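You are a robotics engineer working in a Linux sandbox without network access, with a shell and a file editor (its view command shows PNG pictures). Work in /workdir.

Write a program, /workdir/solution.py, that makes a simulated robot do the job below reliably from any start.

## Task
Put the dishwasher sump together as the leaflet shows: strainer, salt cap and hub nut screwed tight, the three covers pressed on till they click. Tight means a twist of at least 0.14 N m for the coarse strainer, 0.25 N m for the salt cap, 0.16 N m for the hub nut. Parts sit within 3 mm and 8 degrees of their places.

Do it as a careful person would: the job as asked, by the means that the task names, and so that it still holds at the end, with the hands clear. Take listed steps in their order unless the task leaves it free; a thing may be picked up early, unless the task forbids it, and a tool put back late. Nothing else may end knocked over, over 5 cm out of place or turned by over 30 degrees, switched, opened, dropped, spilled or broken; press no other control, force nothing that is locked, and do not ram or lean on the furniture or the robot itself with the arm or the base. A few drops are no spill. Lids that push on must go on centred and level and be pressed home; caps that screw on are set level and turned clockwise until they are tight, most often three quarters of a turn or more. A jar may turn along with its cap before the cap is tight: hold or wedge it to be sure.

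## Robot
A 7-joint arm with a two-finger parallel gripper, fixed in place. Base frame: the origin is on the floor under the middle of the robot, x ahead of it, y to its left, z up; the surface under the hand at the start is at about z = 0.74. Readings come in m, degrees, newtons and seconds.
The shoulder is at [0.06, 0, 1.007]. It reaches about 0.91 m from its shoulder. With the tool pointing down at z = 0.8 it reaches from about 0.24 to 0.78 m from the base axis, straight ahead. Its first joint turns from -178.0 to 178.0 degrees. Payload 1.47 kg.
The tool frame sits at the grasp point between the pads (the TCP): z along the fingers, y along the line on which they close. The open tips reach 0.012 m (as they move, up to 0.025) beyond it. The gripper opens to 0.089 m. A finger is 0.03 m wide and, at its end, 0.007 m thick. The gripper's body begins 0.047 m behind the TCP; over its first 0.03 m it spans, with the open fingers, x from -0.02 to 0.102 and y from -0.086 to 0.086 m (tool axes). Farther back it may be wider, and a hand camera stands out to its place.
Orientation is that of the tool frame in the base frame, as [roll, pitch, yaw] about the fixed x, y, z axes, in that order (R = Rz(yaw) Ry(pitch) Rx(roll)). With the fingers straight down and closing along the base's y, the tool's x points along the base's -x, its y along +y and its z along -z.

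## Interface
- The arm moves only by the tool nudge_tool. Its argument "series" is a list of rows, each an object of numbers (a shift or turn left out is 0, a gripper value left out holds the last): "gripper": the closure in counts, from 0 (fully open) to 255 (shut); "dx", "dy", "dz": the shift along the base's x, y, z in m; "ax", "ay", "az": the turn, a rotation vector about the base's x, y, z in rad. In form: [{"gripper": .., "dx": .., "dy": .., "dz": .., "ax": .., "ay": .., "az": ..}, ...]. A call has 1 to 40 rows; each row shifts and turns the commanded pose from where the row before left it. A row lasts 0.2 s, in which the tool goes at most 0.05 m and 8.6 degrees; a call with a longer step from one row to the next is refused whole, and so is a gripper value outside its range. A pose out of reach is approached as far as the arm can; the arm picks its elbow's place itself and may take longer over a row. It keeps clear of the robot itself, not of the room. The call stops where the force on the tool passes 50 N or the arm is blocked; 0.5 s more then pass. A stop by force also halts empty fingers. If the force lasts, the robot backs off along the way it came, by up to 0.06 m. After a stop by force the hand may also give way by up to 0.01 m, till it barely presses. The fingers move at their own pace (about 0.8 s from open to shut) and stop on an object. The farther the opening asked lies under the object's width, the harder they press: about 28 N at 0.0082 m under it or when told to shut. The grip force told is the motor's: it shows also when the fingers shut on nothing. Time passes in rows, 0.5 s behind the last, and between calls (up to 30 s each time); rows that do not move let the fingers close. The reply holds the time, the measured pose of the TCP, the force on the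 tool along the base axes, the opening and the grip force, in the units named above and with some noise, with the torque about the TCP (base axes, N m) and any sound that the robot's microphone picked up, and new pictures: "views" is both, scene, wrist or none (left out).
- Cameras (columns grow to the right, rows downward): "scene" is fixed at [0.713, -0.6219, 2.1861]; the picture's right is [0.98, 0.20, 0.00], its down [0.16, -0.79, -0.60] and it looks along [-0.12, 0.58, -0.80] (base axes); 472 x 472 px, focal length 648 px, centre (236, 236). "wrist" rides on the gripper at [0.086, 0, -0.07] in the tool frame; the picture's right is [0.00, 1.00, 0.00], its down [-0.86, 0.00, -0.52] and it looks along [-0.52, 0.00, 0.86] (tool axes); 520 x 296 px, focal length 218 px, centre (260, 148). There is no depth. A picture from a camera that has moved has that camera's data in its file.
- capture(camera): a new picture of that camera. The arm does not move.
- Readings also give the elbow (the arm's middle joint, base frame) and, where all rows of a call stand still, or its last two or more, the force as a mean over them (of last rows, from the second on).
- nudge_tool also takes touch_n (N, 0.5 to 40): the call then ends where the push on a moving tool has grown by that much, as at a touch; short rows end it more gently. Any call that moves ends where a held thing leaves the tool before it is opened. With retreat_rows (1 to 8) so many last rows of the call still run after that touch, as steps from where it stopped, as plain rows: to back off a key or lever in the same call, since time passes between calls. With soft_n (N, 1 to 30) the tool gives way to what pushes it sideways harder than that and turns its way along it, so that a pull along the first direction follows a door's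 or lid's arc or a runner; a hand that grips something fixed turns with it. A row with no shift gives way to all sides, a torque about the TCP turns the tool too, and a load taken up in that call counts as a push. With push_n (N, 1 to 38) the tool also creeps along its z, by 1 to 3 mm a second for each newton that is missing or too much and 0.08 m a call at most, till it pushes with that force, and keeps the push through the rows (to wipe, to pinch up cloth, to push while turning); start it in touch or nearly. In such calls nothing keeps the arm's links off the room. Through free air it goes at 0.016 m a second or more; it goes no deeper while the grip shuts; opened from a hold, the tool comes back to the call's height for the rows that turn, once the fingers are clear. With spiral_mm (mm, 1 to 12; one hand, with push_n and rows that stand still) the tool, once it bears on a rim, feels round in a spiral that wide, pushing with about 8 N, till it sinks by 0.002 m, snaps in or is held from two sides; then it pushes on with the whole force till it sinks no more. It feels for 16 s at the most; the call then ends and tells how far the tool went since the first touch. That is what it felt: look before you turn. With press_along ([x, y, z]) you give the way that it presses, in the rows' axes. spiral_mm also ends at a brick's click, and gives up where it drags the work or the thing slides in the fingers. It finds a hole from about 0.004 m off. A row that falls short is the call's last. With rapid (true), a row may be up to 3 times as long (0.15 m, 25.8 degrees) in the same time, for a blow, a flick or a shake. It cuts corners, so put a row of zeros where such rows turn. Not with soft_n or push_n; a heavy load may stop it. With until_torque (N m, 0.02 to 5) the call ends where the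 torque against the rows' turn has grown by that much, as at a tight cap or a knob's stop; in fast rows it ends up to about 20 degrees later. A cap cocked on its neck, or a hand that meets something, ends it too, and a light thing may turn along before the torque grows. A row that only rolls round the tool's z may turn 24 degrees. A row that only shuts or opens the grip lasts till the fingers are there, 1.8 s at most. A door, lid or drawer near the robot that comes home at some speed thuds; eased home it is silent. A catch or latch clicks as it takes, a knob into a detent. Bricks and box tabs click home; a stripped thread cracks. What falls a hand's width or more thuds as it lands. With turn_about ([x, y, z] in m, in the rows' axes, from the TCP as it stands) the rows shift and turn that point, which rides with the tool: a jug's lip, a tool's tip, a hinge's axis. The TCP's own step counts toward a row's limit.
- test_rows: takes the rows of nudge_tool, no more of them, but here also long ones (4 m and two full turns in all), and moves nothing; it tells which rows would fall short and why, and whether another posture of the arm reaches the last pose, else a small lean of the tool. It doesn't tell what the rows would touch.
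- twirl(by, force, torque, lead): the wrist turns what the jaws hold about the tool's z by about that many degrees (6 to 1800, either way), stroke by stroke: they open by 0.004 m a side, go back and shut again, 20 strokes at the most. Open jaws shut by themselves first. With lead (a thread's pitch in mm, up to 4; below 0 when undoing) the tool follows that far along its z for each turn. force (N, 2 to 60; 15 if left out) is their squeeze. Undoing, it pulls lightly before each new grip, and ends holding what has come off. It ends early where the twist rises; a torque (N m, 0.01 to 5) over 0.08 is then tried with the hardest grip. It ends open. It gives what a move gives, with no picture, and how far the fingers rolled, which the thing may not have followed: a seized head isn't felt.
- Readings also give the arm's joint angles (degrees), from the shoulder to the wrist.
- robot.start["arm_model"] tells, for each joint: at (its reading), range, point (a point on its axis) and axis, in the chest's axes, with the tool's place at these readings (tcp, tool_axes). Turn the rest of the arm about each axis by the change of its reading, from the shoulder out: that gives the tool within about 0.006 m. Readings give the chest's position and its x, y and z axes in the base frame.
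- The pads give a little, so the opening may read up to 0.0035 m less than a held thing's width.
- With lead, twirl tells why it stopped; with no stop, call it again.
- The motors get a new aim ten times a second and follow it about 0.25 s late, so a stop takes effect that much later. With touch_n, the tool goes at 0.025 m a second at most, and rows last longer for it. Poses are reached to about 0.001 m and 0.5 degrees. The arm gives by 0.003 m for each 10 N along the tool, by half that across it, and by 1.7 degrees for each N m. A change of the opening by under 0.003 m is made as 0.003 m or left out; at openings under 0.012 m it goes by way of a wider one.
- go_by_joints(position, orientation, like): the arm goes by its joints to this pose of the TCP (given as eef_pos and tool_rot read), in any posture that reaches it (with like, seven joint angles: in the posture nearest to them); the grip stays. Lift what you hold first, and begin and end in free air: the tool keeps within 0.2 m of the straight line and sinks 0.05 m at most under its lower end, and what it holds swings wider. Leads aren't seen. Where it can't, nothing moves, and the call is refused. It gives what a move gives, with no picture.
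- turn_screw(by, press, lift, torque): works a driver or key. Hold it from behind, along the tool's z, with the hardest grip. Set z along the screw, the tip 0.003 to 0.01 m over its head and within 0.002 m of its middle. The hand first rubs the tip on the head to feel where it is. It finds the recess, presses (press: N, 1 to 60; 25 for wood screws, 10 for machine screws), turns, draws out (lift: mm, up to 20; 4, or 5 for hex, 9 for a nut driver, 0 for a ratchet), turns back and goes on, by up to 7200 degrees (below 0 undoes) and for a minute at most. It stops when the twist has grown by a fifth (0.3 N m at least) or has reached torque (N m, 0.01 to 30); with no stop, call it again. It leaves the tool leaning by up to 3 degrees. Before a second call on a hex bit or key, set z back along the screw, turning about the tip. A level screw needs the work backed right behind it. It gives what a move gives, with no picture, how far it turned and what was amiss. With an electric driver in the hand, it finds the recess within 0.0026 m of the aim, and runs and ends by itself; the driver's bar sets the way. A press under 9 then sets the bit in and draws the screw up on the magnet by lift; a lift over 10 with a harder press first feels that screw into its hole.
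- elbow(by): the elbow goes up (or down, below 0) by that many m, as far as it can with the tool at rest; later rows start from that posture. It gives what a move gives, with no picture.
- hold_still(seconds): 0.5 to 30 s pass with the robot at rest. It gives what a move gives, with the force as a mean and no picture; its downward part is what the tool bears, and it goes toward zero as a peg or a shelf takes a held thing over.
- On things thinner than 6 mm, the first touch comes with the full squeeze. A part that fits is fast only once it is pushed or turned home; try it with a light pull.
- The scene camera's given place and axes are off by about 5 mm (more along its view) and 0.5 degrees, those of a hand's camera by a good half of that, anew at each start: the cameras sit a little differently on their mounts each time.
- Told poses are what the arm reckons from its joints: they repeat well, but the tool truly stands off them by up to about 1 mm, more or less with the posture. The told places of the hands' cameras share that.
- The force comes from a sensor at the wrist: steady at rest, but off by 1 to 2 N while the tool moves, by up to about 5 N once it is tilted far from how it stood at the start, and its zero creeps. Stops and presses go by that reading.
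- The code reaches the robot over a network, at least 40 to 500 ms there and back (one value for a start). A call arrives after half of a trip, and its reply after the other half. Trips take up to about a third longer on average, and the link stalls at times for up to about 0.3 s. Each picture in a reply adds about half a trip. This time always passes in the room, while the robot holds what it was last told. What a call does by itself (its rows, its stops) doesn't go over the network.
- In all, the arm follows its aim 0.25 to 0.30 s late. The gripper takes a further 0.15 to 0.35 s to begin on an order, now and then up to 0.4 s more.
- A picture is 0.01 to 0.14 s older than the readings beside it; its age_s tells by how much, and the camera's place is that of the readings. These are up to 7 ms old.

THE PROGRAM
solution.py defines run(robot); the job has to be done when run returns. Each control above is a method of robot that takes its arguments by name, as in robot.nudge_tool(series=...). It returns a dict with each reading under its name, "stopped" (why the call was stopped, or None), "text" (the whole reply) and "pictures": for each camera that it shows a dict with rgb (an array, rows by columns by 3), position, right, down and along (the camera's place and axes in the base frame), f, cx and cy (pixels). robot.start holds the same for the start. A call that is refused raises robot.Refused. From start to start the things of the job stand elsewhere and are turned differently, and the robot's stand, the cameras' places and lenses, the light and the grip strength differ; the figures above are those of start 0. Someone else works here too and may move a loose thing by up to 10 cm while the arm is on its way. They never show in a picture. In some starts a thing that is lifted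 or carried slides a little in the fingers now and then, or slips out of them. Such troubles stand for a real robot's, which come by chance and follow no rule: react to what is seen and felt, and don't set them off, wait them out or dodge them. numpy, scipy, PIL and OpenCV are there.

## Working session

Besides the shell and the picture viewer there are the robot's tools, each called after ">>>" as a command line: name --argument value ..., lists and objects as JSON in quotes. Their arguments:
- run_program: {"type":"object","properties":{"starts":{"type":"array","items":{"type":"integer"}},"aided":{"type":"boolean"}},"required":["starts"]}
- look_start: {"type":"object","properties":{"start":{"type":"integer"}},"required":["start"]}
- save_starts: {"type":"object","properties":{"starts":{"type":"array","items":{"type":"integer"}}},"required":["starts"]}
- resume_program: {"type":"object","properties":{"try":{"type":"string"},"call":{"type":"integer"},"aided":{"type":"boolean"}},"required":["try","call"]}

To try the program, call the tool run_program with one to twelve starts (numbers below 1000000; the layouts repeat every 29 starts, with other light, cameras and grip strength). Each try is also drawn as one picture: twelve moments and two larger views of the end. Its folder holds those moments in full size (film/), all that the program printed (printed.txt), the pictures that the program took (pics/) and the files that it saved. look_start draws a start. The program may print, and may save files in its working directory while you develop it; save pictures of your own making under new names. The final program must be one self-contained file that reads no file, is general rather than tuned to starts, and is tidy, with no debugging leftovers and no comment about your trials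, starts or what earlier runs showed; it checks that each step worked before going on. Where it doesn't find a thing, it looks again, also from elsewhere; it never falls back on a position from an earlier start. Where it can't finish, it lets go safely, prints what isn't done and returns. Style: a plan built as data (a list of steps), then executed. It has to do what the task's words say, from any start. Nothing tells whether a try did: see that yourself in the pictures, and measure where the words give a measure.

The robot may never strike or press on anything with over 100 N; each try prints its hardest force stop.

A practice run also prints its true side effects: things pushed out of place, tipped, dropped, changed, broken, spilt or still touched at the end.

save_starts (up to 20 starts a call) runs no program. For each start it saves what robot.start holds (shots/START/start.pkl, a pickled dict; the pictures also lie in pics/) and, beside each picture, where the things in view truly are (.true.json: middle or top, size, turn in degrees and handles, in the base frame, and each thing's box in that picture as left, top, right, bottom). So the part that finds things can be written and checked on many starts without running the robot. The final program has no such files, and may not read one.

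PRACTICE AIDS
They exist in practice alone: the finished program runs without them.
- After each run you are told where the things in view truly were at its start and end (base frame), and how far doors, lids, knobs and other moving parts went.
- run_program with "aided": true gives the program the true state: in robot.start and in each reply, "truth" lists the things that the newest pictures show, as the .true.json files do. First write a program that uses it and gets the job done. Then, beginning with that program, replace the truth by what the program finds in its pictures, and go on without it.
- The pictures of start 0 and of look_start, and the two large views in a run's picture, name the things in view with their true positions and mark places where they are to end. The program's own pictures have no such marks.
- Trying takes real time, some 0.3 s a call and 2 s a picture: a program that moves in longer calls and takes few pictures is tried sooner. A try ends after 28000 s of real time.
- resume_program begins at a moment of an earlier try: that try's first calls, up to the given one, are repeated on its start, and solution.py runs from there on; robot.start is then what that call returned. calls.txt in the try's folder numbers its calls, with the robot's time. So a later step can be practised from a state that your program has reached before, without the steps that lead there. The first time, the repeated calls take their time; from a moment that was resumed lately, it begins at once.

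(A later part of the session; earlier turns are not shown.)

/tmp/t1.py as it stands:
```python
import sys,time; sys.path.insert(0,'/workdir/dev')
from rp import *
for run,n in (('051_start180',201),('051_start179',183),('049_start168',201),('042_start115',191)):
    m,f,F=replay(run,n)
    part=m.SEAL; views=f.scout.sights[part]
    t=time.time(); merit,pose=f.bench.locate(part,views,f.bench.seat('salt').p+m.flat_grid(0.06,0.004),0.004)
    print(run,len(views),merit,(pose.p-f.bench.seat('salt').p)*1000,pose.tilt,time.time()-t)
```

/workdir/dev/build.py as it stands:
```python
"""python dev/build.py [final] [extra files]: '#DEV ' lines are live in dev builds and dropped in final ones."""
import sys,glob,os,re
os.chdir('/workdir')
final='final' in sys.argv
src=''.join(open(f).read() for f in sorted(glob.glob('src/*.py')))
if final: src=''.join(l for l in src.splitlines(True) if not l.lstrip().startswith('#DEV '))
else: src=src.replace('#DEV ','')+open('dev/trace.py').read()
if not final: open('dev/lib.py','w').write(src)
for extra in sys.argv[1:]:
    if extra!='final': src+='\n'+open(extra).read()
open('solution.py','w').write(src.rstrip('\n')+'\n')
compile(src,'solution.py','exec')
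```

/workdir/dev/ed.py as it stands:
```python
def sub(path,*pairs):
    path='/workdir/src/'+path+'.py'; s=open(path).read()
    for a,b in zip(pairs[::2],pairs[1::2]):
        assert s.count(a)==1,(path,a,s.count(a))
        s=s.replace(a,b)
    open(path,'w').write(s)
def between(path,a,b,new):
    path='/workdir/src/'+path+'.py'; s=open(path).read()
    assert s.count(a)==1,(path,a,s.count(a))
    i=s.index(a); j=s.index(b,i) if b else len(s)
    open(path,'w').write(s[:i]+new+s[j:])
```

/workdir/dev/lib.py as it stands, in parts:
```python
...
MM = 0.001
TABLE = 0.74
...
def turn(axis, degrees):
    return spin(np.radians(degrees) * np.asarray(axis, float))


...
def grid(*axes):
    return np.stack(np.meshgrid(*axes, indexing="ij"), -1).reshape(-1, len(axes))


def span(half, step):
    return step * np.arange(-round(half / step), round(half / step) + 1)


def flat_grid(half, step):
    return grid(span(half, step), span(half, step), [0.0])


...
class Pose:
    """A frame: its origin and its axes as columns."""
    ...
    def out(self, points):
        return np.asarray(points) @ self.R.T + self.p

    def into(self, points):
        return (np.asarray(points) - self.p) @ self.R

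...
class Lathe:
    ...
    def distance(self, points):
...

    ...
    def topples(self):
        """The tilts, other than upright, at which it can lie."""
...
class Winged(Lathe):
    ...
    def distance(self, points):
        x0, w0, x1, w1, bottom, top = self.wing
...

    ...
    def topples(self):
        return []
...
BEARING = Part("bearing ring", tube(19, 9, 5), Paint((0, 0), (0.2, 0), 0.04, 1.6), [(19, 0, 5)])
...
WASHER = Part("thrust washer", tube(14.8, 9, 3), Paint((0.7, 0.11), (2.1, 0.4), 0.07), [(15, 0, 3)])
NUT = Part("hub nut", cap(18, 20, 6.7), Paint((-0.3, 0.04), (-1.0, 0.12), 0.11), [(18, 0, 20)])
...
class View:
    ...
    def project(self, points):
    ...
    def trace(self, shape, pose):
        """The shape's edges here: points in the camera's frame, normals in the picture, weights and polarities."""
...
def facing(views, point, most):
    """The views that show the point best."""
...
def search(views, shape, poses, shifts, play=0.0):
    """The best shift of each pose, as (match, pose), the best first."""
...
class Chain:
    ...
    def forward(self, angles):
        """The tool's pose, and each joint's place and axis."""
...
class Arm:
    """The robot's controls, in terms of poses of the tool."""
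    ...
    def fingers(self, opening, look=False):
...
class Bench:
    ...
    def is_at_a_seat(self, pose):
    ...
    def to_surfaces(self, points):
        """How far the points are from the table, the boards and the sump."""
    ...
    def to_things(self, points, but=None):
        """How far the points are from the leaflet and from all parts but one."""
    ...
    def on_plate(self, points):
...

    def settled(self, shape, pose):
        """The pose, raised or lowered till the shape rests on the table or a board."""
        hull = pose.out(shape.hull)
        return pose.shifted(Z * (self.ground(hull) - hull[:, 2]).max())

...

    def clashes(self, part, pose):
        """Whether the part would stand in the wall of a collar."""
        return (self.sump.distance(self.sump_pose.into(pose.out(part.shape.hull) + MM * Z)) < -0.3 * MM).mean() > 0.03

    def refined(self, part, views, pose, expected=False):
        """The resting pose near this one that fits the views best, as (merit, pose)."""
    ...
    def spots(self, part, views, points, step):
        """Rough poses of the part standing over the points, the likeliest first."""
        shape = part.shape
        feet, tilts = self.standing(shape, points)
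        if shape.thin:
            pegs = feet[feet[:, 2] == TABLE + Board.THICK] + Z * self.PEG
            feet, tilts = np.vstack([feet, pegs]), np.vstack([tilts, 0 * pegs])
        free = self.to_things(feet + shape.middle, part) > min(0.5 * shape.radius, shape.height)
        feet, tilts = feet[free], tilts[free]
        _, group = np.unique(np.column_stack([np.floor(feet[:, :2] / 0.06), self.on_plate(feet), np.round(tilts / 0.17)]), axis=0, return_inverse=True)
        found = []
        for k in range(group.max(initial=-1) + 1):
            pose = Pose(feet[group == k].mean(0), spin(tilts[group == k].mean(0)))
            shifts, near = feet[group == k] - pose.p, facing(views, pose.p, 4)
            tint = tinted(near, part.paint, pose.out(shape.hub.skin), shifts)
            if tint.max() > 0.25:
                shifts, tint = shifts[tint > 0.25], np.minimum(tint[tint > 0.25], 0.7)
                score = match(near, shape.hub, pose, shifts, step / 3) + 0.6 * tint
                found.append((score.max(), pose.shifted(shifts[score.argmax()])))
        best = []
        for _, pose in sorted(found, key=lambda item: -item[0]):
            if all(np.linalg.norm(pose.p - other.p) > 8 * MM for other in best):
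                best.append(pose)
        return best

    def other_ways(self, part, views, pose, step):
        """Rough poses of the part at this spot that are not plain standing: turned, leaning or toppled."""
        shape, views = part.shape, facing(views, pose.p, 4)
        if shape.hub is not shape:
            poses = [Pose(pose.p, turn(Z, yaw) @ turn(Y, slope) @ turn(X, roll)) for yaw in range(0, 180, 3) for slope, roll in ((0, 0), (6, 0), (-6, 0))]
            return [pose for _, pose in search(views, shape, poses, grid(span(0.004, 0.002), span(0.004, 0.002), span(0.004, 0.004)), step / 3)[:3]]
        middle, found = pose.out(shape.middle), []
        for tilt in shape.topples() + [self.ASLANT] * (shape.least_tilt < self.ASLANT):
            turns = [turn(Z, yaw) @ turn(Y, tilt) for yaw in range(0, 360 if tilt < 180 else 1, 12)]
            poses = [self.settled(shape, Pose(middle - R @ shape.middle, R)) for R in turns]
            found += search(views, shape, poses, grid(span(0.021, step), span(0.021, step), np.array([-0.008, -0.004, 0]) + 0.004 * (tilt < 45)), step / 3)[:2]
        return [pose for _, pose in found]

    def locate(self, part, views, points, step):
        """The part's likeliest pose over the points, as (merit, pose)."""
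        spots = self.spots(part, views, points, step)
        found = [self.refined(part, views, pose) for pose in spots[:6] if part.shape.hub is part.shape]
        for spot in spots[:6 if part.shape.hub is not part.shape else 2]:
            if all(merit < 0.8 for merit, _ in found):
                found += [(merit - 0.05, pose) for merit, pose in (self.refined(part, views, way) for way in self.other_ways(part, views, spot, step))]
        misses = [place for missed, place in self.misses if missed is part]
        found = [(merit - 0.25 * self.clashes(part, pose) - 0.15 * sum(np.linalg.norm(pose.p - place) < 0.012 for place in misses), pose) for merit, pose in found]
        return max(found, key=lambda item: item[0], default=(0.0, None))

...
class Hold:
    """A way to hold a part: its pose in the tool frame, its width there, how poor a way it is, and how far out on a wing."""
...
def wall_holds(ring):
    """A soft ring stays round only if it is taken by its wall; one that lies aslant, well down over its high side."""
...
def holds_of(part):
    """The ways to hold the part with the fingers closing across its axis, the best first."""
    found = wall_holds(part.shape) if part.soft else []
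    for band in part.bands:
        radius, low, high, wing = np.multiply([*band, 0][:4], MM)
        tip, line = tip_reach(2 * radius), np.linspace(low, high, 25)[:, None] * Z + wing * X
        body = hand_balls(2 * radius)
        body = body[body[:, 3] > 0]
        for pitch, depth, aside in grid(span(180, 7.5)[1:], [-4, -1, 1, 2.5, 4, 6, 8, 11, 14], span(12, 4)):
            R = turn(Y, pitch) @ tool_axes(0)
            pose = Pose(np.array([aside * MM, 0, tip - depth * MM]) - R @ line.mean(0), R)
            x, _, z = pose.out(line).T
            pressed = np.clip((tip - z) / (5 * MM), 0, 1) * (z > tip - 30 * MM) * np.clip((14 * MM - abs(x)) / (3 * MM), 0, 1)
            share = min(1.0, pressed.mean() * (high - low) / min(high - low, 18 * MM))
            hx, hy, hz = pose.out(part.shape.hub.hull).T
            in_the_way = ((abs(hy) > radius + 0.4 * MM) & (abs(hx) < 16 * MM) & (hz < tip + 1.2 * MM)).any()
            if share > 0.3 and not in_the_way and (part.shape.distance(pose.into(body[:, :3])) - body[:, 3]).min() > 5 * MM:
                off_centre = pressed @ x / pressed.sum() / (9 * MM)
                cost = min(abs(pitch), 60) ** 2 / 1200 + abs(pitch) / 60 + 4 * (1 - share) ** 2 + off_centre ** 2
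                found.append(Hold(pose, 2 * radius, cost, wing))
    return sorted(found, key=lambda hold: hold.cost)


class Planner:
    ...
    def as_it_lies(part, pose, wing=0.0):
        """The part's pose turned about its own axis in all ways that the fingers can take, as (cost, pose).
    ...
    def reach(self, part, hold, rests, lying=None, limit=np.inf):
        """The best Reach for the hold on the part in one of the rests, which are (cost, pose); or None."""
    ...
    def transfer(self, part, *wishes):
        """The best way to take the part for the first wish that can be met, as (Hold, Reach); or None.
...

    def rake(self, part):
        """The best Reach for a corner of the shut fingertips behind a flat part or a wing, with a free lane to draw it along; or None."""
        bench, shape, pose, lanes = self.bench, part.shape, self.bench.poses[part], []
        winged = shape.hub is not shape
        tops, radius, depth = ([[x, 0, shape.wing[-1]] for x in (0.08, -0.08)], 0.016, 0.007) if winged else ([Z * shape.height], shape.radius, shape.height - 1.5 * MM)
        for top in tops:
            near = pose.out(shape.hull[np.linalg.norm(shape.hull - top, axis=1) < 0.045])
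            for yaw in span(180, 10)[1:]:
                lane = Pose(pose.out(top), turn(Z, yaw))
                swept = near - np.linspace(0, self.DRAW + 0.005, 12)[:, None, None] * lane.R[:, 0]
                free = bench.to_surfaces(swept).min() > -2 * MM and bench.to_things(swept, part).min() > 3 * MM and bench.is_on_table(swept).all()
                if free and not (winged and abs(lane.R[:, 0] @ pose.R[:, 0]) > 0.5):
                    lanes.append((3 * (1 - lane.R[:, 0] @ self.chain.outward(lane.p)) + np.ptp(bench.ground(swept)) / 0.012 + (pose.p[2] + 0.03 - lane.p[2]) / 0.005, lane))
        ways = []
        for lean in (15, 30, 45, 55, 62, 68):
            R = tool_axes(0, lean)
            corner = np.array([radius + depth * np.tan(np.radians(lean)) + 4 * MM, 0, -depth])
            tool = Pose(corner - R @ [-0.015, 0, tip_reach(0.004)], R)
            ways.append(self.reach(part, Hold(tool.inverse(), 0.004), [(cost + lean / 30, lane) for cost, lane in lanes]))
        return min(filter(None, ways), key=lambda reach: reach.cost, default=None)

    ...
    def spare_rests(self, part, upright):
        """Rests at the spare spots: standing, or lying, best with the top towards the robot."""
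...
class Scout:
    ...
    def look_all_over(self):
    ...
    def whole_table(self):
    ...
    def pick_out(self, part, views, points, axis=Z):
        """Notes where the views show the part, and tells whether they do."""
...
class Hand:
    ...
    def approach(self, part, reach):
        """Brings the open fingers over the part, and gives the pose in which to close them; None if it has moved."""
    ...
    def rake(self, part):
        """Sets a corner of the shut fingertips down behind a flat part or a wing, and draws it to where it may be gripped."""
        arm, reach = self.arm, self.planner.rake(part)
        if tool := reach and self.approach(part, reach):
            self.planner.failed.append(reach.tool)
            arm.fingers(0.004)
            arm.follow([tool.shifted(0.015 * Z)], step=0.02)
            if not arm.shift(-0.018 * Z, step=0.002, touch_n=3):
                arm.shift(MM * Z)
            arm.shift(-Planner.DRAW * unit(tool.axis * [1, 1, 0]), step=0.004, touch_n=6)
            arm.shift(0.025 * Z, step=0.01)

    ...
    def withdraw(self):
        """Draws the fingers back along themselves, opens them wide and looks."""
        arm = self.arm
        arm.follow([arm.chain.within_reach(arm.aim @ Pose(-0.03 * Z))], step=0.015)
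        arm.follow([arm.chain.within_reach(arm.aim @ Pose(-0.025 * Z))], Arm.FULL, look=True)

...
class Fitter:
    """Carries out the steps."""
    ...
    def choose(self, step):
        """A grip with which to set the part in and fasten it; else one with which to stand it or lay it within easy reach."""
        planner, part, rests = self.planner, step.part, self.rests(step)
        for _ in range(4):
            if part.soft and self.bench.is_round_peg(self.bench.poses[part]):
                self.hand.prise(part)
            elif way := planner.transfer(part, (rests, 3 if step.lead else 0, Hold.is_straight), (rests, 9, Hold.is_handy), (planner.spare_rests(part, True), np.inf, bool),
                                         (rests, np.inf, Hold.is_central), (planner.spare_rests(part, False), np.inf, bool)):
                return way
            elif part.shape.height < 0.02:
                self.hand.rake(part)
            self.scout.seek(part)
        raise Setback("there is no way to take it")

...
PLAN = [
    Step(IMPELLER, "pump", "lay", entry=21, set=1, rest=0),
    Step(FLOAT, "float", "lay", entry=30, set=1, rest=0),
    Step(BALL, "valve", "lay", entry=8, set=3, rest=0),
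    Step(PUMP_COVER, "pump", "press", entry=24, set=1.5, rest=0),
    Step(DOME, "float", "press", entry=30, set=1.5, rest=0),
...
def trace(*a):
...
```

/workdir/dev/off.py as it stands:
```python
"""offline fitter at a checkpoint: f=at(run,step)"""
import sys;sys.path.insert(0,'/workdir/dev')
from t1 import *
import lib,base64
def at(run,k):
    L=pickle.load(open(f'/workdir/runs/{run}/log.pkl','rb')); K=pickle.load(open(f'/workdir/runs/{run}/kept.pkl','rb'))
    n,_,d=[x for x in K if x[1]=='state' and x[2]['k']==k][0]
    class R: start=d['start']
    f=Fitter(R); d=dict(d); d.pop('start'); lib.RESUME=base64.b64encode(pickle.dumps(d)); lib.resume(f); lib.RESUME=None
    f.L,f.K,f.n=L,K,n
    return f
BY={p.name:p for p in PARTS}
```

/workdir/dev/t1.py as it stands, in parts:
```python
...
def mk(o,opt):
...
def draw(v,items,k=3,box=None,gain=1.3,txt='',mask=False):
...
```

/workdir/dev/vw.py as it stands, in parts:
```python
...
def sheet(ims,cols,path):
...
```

```bash
cd /workdir && cp -r src /tmp/src_053 && cp -r src dev/src_053 && python - <<'E'
import sys; sys.path.insert(0,'dev')
from ed import sub
sub('h_grips','[-4, -1, 1, 2.5, 4, 6, 8, 11, 14]','[-4, -1, 0.8, 2.5, 4, 6, 8, 11, 14]',
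'''            if share > 0.3 and not in_the_way and (part.shape.distance(pose.into(body[:, :3])) - body[:, 3]).min() > 5 * MM:''',
'''            if share > least and not in_the_way and (part.shape.distance(pose.into(body[:, :3])) - body[:, 3]).min() > 5 * MM:''',
'''    found = wall_holds(part.shape) if part.soft else []
''','''    found, least = wall_holds(part.shape) if part.soft else [], 0.15 if part.shape.thin else 0.3
''')
E
python dev/build.py dev/rec.py && cat > /tmp/t3.py <<'E'
import sys;sys.path.insert(0,'/workdir/dev')
from off import *
np.set_printoptions(suppress=True,precision=0)
f=at('053_start232',10); b=f.bench; pl=f.planner
for part in (BEARING,WASHER):
    step=[s for s in PLAN if s.part is part][0]
    keep=b.poses[part]
    for name,p in (('board',b.boards[0][1].out([0.05,0.05,.012])),('table',np.array([.35,.15,TABLE])),('far',np.array([.80,-.1,TABLE])),('far2',np.array([.86,-.1,TABLE])),('far3',np.array([.92,-.1,TABLE])),('plate1',np.array([.5047,.296,.778])),('plate2',np.array([.4635,.3413,.778])),('plate3',np.array([.452,.354,.778]))):
        b.poses[part]=Pose(p)
        rests=f.rests(step)
        w=pl.transfer(part,(rests, 9, Hold.is_handy),(pl.spare_rests(part, True), np.inf, bool),(rests, np.inf, Hold.is_central))
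        print(part.name,name,b.sump_pose.into(p)*1000,w and np.round([w[0].pitch,w[0].cost,w[1].cost,w[0].pose.p[0]*1000],1).tolist(), w is None and pl.rake(part) is not None)
    b.poses[part]=keep
# map of the plate
for part,k in ((BEARING,10),(WASHER,12),(NUT,13)):
    f=at('051_start174',k); b=f.bench; pl=f.planner; step=PLAN[k]; rests=f.rests(step)
    print(part.name)
    for y in range(90,-91,-20):
        row=''
        for x in range(-140,141,20):
            pose=b.sump_pose@Pose(np.array([x,y,38])*MM); hull=pose.out(part.shape.hull)
            if b.to_things(hull,part).min()<0 or b.to_surfaces(hull+2*MM*Z).min()<0: row+='#'; continue
            b.poses[part]=pose
            row+='o' if pl.transfer(part,(pl.as_it_lies(part,pose),20,bool)) else '.'
        print(row)
E
time python /tmp/t3.py
```

```text
Still running in the background as job /tmp/bash_jobs.1000/c4c47e3c3c41 (pid 3961).
```

```bash
cat /tmp/bash_jobs.1000/c4c47e3c3c41/stdout; kill -- -$(cat /tmp/bash_jobs.1000/c4c47e3c3c41/pid); cd /workdir; sed -i '/^# map of the plate/,$d' /tmp/t3.py; time timeout 500 python -u /tmp/t3.py
```

```text
bearing ring board [-240.    8.   12.] [0.0, 2.4, 0.7, 0.0] False
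bearing ring table [ 101. -213.   -0.] [0.0, 2.4, 0.7, 0.0] False
bearing ring far [593. -60.  -0.] [15.0, 4.8, 1.2, -12.6] False
bearing ring far2 [634. -16.  -0.] None True
bearing ring far3 [676.  27.  -0.] None False
bearing ring plate1 [102.   0.  38.] [0.0, 2.4, 0.7, 0.0] False
bearing ring plate2 [41.  2. 38.] [0.0, 2.4, 0.7, 0.0] False
bearing ring plate3 [24.  2. 38.] [0.0, 2.4, 1.1, 0.0] False
thrust washer board [-240.    8.   12.] [0.0, 2.7, 1.4, 0.0] False
thrust washer table [ 101. -213.   -0.] [0.0, 2.7, 1.4, 0.0] False
thrust washer far [593. -60.  -0.] None True
thrust washer far2 [634. -16.  -0.] None True
thrust washer far3 [676.  27.  -0.] None False
thrust washer plate1 [102.   0.  38.] [0.0, 2.7, 1.6, 0.0] False
thrust washer plate2 [41.  2. 38.] [0.0, 2.7, 1.4, 0.0] False
thrust washer plate3 [24.  2. 38.] [0.0, 2.9, 1.4, 4.0] False
real	2m31.370s
user	2m31.006s
sys	0m0.508s
```

```bash
cd /workdir && python - <<'E'
import sys; sys.path.insert(0,'dev')
from ed import sub
sub('g_world','''    def settled(self, shape, pose):''','''    def perches(self, part, points):
        """The places over the points at which the part could have landed on one that is fitted."""
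        tops = [(other.shape, pose, np.column_stack([points[:, :2], np.full(len(points), pose.p[2] + other.shape.height)]))
                for other, pose in self.poses.items() if other is not part and self.is_at_a_seat(pose)]
        return np.vstack([np.zeros((0, 3))] + [top[shape.distance(pose.into(top)) < 4 * MM] for shape, pose, top in tops])

    def settled(self, shape, pose):''',
'''        feet, tilts = feet[free], tilts[free]
        _, group = np.unique(np.column_stack([np.floor(feet[:, :2] / 0.06), self.on_plate(feet), np.round(tilts / 0.17)]), axis=0, return_inverse=True)''',
'''        perches = self.perches(part, points)
        feet, tilts = np.vstack([feet[free], perches]), np.vstack([tilts[free], 0 * perches])
        cells = np.column_stack([np.floor(feet[:, :2] / 0.06), np.floor((feet[:, 2] - TABLE) / 0.03), np.round(tilts / 0.17)])
        _, group = np.unique(cells, axis=0, return_inverse=True)''')
E
python dev/build.py dev/rec.py && cat > dev/lostt.py <<'E'
"""offline look for a dropped part in the views that followed its drop"""
import sys,re,time;sys.path.insert(0,'/workdir/dev')
from off import *
np.set_printoptions(suppress=True,precision=0)
def lost(run,k):
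    f=at(run,k); part=PLAN[k].part; L=f.L
    n0=int(re.findall(r'\[(\d+)\] DROPPED '+part.name,open(f'/workdir/runs/{run}/log.txt').read())[-1])
    ns=[n for n in range(n0+1,min(len(L),n0+40)) if 'wrist' in L[n][2].get('pictures',{})]
    views=[mk(L[n][2],f.arm.optics) for n in ns[:13]]
    T=[t for m in range(min(len(L)-1,ns[:13][-1]),-1,-1) for t in L[m][2].get('truth',[]) if t['name']==part.name][0]
    f.bench.poses.pop(part,None); spot=np.array([*L[n0][2]['eef_pos'][:2],TABLE])
    return f,part,views,spot,T
if __name__=='__main__':
    for run,k in zip(sys.argv[1::2],sys.argv[2::2]):
        f,part,views,spot,T=lost(run,int(k)); t=time.time()
        merit,pose=f.bench.locate(part,views[:3],spot+flat_grid(0.16,0.004),0.004)
        print(run,part.name,round(merit,2),pose and (pose.out(part.shape.middle)-T['centre'])*1000,pose and round(pose.tilt),T['tilt'],round(time.time()-t,1))
        print('   spots',[(s.out(part.shape.middle)-T['centre'])*1000 for s in f.bench.spots(part,views[:3],spot+flat_grid(0.16,0.004),0.004)[:4]])
E
python dev/lostt.py 053_start234 13 053_start237 13 053_start247 4 053_start238 8 053_start252 11; grep -A12 "DROPPED salt cap" runs/053_start238/log.txt | grep -v travel | cut -c1-120
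```

```text
053_start234 hub nut 0.67 [ 2. -1.  1.] 1 0 0.7
   spots [array([ 1., -0.,  0.]), array([  1.,  -8., -18.]), array([ 21., -12., -40.]), array([ 17., -44., -78.])]
053_start237 hub nut 0.65 [-0.  1.  1.] 5 9 0.7
   spots [array([ 0., -2., -0.]), array([-20.,  15., -18.]), array([-20., -10., -87.]), array([-12.,   3., -87.])]
053_start247 float dome 0.38 [ 3. -1. -3.] 18 142 0.5
   spots [array([-5.,  0., -8.]), array([-169., -208.,  -20.]), array([ 59., -16., -20.]), array([ 131., -100.,  -20.])]
053_start238 salt cap 0.75 [-1. -1.  2.] 25 160 0.7
   spots [array([-1.,  0., -0.]), array([-1.,  8., -1.]), array([ 6., -3.,  2.]), array([-7., 14., -8.])]
053_start252 spray arm 0.11 [ -47. -161.   25.] 0 90 1.6
   spots [array([ -15., -123.,   65.]), array([-139., -179.,   25.]), array([-191.,   -7.,   25.]), array([ -47., -159.,   25.])]
[230] DROPPED salt cap 0.58 [610.1 315.2 894.4]
[230] SETBACK salt cap the arm stopped on its way (dropped on purpose)
[237] board 1.22 1.32 [-0.7  2.2 -0. ] 0.02
[237] seen salt cap 0.80 [638.3 293.8 748.7] 16.37
[237] REVERSED 163.63
[241] board 1.18 1.34 [-1.   2.2  0. ] 0.05
[241] seen salt cap 0.80 [638.9 293.1 751.3] 24.07
[241] REVERSED 155.93
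```

```bash
cd /workdir && python - <<'E'
import sys; sys.path.insert(0,'dev')
from ed import sub, between
between('g_world','    def other_ways(self','        misses = [place for missed','''    def other_ways(self, part, views, pose, step, wedged):
        """Rough poses of the part at this spot that are not plain standing: turned, leaning or toppled, or else wedged between things."""
        shape, views = part.shape, facing(views, pose.p, 4)
        if shape.hub is not shape:
            slopes = grid([-14, 14], [0]).tolist() + grid([-7, 0, 7], [-22, 22]).tolist() if wedged else ((0, 0), (6, 0), (-6, 0))
            poses = [Pose(pose.p + 0.008 * Z * wedged, turn(Z, yaw) @ turn(Y, slope) @ turn(X, roll)) for yaw in range(0, 180, 3) for slope, roll in slopes]
            return [pose for _, pose in search(views, shape, poses, grid(span(0.004, 0.002), span(0.004, 0.002), span(0.004, 0.004)), step / 3)[:3]]
        middle, found = pose.out(shape.middle), []
        for tilt in (40, 65, 115, 140) if wedged else shape.topples() + [self.ASLANT] * (shape.least_tilt < self.ASLANT):
            turns = [turn(Z, yaw) @ turn(Y, tilt) for yaw in range(0, 360 if tilt < 180 else 1, 12)]
            poses = [self.settled(shape, Pose(middle - R @ shape.middle, R)) for R in turns]
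            rises = span(0.012, 0.006) if wedged else span(0.004, 0.004) - 0.004 * (tilt >= 45)
            found += search(views, shape, poses, grid(span(0.021, step), span(0.021, step), rises), step / 3)[:2]
        return [pose for _, pose in found]

    def locate(self, part, views, points, step):
        """The part's likeliest pose over the points, as (merit, pose)."""
        spots, winged = self.spots(part, views, points, step), part.shape.hub is not part.shape
        found = [self.refined(part, views, pose) for pose in spots[:6] if not winged]
        for wedged, enough in ((False, 0.8), (True, 0.45)):
            for spot in spots[:6 if winged else 2]:
                if all(merit < enough for merit, _ in found):
                    ways = (self.refined(part, views, way) for way in self.other_ways(part, views, spot, step, wedged))
                    found += [(merit - 0.05, pose) for merit, pose in ways]
''')
E
python dev/build.py dev/rec.py && python dev/lostt.py 053_start247 4 053_start252 11 053_start245 7 053_start255 9 | grep -v spots
```

```text
053_start247 float dome 0.63 [ 1. -0.  1.] 142 142 1.4
053_start252 spray arm 0.11 [ -47. -161.   25.] 0 90 5.0
053_start245 mesh filter 0.52 [  199. -1238.   733.] 61 90 2.0
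053_start255 coarse strainer 0.0 None None 83 0.1
```

```bash
cd /workdir && python - <<'E'
import sys; sys.path.insert(0,'dev')
from ed import sub, between
sub('g_world','''            slopes = grid([-14, 14], [0]).tolist() + grid([-7, 0, 7], [-22, 22]).tolist() if wedged else ((0, 0), (6, 0), (-6, 0))
            poses = [Pose(pose.p + 0.008 * Z * wedged, turn(Z, yaw) @ turn(Y, slope) @ turn(X, roll)) for yaw in range(0, 180, 3) for slope, roll in slopes]
''','''            poses = [Pose(pose.p, turn(Z, yaw) @ turn(Y, slope)) for yaw in range(0, 180, 3) for slope in ((14, -14, 22, -22) if wedged else (0, 6, -6))]
''','''                    found += [(merit - 0.05, pose) for merit, pose in ways]
''','''                    found += [(merit - 0.05, pose) for merit, pose in ways if not wedged or self.is_propped(part, pose)]
''','''    def clashes(self, part, pose):''','''    def is_propped(self, part, pose):
        """Whether the part leans on something, well over its lowest point."""
        hull = pose.out(part.shape.hull)
        high = hull[hull[:, 2] > hull[:, 2].min() + 8 * MM]
        return len(high) > 0 and min(self.to_surfaces(high).min(), self.to_things(high, part).min()) < 5 * MM

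    def clashes(self, part, pose):''')
sub('k_job','''            elif part.shape.height < 0.02:
                self.hand.rake(part)
''','''            elif reach := part.shape.height < 0.02 and planner.rake(part):
                self.hand.rake(part, reach)
            elif way := planner.transfer(part, (planner.as_it_lies(part, self.bench.poses[part]), np.inf, Hold.is_central)):
                return way
''','''    def rake(self, part):
        """Sets a corner''','''    def rake(self, part, reach):
        """Sets a corner''','''        arm, reach = self.arm, self.planner.rake(part)
        if tool := reach and self.approach(part, reach):''','''        arm = self.arm
        if tool := self.approach(part, reach):''',
'''"""A grip with which to set the part in and fasten it; else one with which to stand it or lay it within easy reach."""''',
'''"""A grip with which to set the part in and fasten it; else one with which to stand it or lay it within easy reach; else any."""''')
E
python dev/build.py dev/rec.py && python dev/lostt.py 053_start247 4 053_start245 7 | grep -v spots; cat > /tmp/t4.py <<'E'
import sys;sys.path.insert(0,'/workdir/dev')
from lostt import *
for run,k in (('053_start238',8),('053_start247',4),('053_start234',13),('053_start237',13)):
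    f,part,views,spot,T=lost(run,k); b=f.bench; pl=f.planner
    f.scout.pick_out(part,views[:3],spot+flat_grid(0.16,0.004)); pose=b.poses[part]; step=PLAN[k]; rests=f.rests(step); t=time.time()
    for name,wish in (('handy',(rests, 9, Hold.is_handy)),('up',(pl.spare_rests(part, True), np.inf, bool)),('lie',(pl.spare_rests(part, False), np.inf, bool)),('any',(pl.as_it_lies(part,pose),np.inf,Hold.is_central))):
        w=pl.transfer(part,wish)
        print(run,part.name,round(pose.tilt),name,w and np.round([w[0].pitch,w[0].cost,w[1].cost],1).tolist(),round(time.time()-t),flush=True)
        if w: break
E
timeout 500 python /tmp/t4.py
```

```text
053_start247 float dome 0.63 [ 1. -0.  1.] 142 142 1.5
053_start245 mesh filter 0.52 [  199. -1238.   733.] 61 90 2.3
053_start238 salt cap 155 handy None 1
053_start238 salt cap 155 up None 22
053_start238 salt cap 155 lie None 42
053_start238 salt cap 155 any None 64
053_start247 float dome 142 handy None 1
053_start247 float dome 142 up None 31
053_start247 float dome 142 lie [120.0, 5.0, 1.9] 43
053_start234 hub nut 1 handy [0.0, 0.5, 0.8] 3
053_start237 hub nut 5 handy [0.0, 0.5, 0.5] 2
```

```bash
cd /workdir && cat > /tmp/t5.py <<'E'
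import sys;sys.path.insert(0,'/workdir/dev')
from lostt import *
f,part,views,spot,T=lost('053_start245',7)
merit,pose=f.bench.locate(part,views[:3],spot+flat_grid(0.16,0.004),0.004)
print(merit,pose.p,[ (round(f.bench.merit(part,[v],pose),2)) for v in views[:3]])
sheet([draw(v,[(part.shape,pose,(0,255,255))],2.2,(v.project(pose.out(part.shape.middle)),70),gain=1.4,txt='') for v in views[:3]],3,'/workdir/v/a.png')
E
python /tmp/t5.py; grep -A22 "DROPPED mesh" runs/053_start245/log.txt | grep -v travel | cut -c1-120
```

```text
0.5215500046550575 [0. 0. 1.] [np.float64(0.7), np.float64(0.01), np.float64(0.03)]
[223] DROPPED mesh filter 0.01 [155.9 375.7 895.2]
[223] SETBACK mesh filter the arm stopped on its way (dropped on purpose)
[230] board 1.67 1.79 [-0.7 -1.6  0. ] 0.41
[230] board 1.63 1.79 [ 1.5  1.  -0. ] 0.02
[230] seen mesh filter 0.42 [321.9 407.7 778. ] 0.00
[230] plan mesh filter lean 0.00 [ 0.  -0.  39.6] 0.01 64.00
[233] close look mesh filter 0.13 [-0.6  1.2  0. ] 0.00 0.00
[237] board 1.72 1.72 [-0.1  0.  -0. ] 0.04
[237] seen mesh filter 0.35 [472.6 283.9 778. ] 0.00
```

View /workdir/v/a.png

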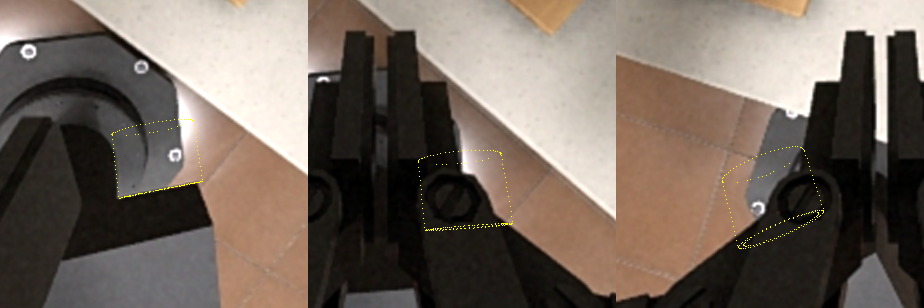

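```bash
cd /workdir && python - <<'E'
import sys; sys.path.insert(0,'dev')
from ed import sub, between
sub('g_world','''        """Whether the part leans on something, well over its lowest point."""''','''        """Whether the part leans on something, well over its lowest point, and is not sunk in anything."""''',
'''        return len(high) > 0 and min(self.to_surfaces(high).min(), self.to_things(high, part).min()) < 5 * MM''',
'''        return len(high) > 0 and min(self.to_surfaces(high).min(), self.to_things(high, part).min()) < 5 * MM and self.to_surfaces(hull).min() > -4 * MM''')
sub('j_scout','''        old = self.bench.poses.pop(part, None)
''','''        old, table = self.bench.poses.pop(part, None), self.whole_table()
''','''spot + flat_grid(0.16, 0.004), old.axis)''','''table[np.linalg.norm(table - spot, axis=1) < 0.19], old.axis)''',
'''+ self.look_all_over(), self.whole_table()):''','''+ self.look_all_over(), table):''')
E
cat dev/resume.py; cat > dev/drop.py <<'E'

# practice only: lets some parts go in mid-carry, to exercise the recovery
_swing=Arm.swing; _init=Fitter.__init__; _D={}
_WHICH=__WHICH__
def _finit(s,robot):
    _init(s,robot); rng=np.random.default_rng(int(np.sum(robot.start['pictures']['wrist']['rgb'][::7,::7].astype(int))*7919 if 'wrist' in robot.start.get('pictures',{}) else 1)+int(__import__('time').time()))
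    _D.update(f=s,rng=rng,todo={PLAN[k].part for k in _WHICH(rng)}); trace('will drop',[p.name for p in _D['todo']])
Fitter.__init__=_finit
def _dswing(s,pose,angles):
    part=_D['f'].pilot.part
    if part not in _D['todo']: return _swing(s,pose,angles)
    _D['todo'].discard(part); t=_D['rng'].uniform(0,1); mid=s.joints+(angles-s.joints)*t
    _swing(s,s.chain.forward(mid)[0],mid); s.fingers(min(Arm.FULL,s.opening+0.012)); s.fingers(0)
    trace('DROPPED',part.name,t,s.pose.p*1000); s.stopped='on purpose'
    return False
Arm.swing=_dswing
E
mv dev/drop.py dev/drop_t.py; cat > dev/mkdrop.sh <<'E'
#!/bin/bash
# dev/mkdrop.sh "lambda rng: [..]"  -> dev/drop.py
python - "$1" <<'P'
import sys
open('/workdir/dev/drop.py','w').write(open('/workdir/dev/drop_t.py').read().replace('__WHICH__',sys.argv[1]))
P
E
chmod +x dev/mkdrop.sh
```

```text
"""python dev/resume.py run step [stop]: builds solution.py to resume that run at that step; prints the call number"""
import sys,pickle,base64,os
run,k=sys.argv[1],int(sys.argv[2])
n,_,d=[x for x in pickle.load(open(f'/workdir/runs/{run}/kept.pkl','rb')) if x[1]=='state' and x[2]['k']==k][0]
st=d.pop('start'); st={a:st[a] for a in ('arm_model','chest position','chest axes','eef_pos','tool_rot')}
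open('/tmp/res.py','w').write(f"RESUME={base64.b64encode(pickle.dumps(d))!r}\nSTOP_AT={sys.argv[3] if len(sys.argv)>3 else 99}\n_C=Chain\nChain=lambda start:_C({st!r})\n")
os.system('python /workdir/dev/build.py /tmp/res.py dev/rec.py'); print('call',n)
```

```bash
cd /workdir && ls && wc -l src/*.py && ls dev && ls -d */ | head -50
```

```text
dev
pics
runs
shots
solution.py
src
start0
stats_.py
v
   118 src/a_head.py
   228 src/b_shapes.py
    65 src/c_parts.py
   235 src/d_vision.py
   188 src/e_arm.py
    70 src/f_bench.py
   208 src/g_world.py
   209 src/h_grips.py
    62 src/i_pilot.py
   195 src/j_scout.py
   474 src/k_job.py
  2052 total
ba.py
base0.py
build.py
cal14.npy
caps.py
closelooks.py
col.py
col2.py
col3.py
collect.py
crop.py
data.py
drop_t.py
ed.py
exp.py
falsepos.py
furn.pkl
gauge2.py
gauges.py
held.py
hooks.py
labels.pkl
lg.sh
lib.py
lost.py
lost_234.pkl
lost_237.pkl
lost_238.pkl
lost_252.pkl
lostt.py
meas.py
mkdrop.sh
mouths.py
off.py
pics.py
prep.py
prises.py
prof.py
rec.py
replay.py
resume.py
rings.py
rp.py
s1.py
s2.py
s3.py
sealg.py
slides.py
slipon.py
sm.py
src_053
sumpv.py
t1.py
t_far.py
t_furn.py
t_ik.py
t_loc.py
t_plan.py
t_sump.py
trace.py
truths.py
verify.py
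vw.py
dev/
pics/
runs/
shots/
src/
start0/
v/
```

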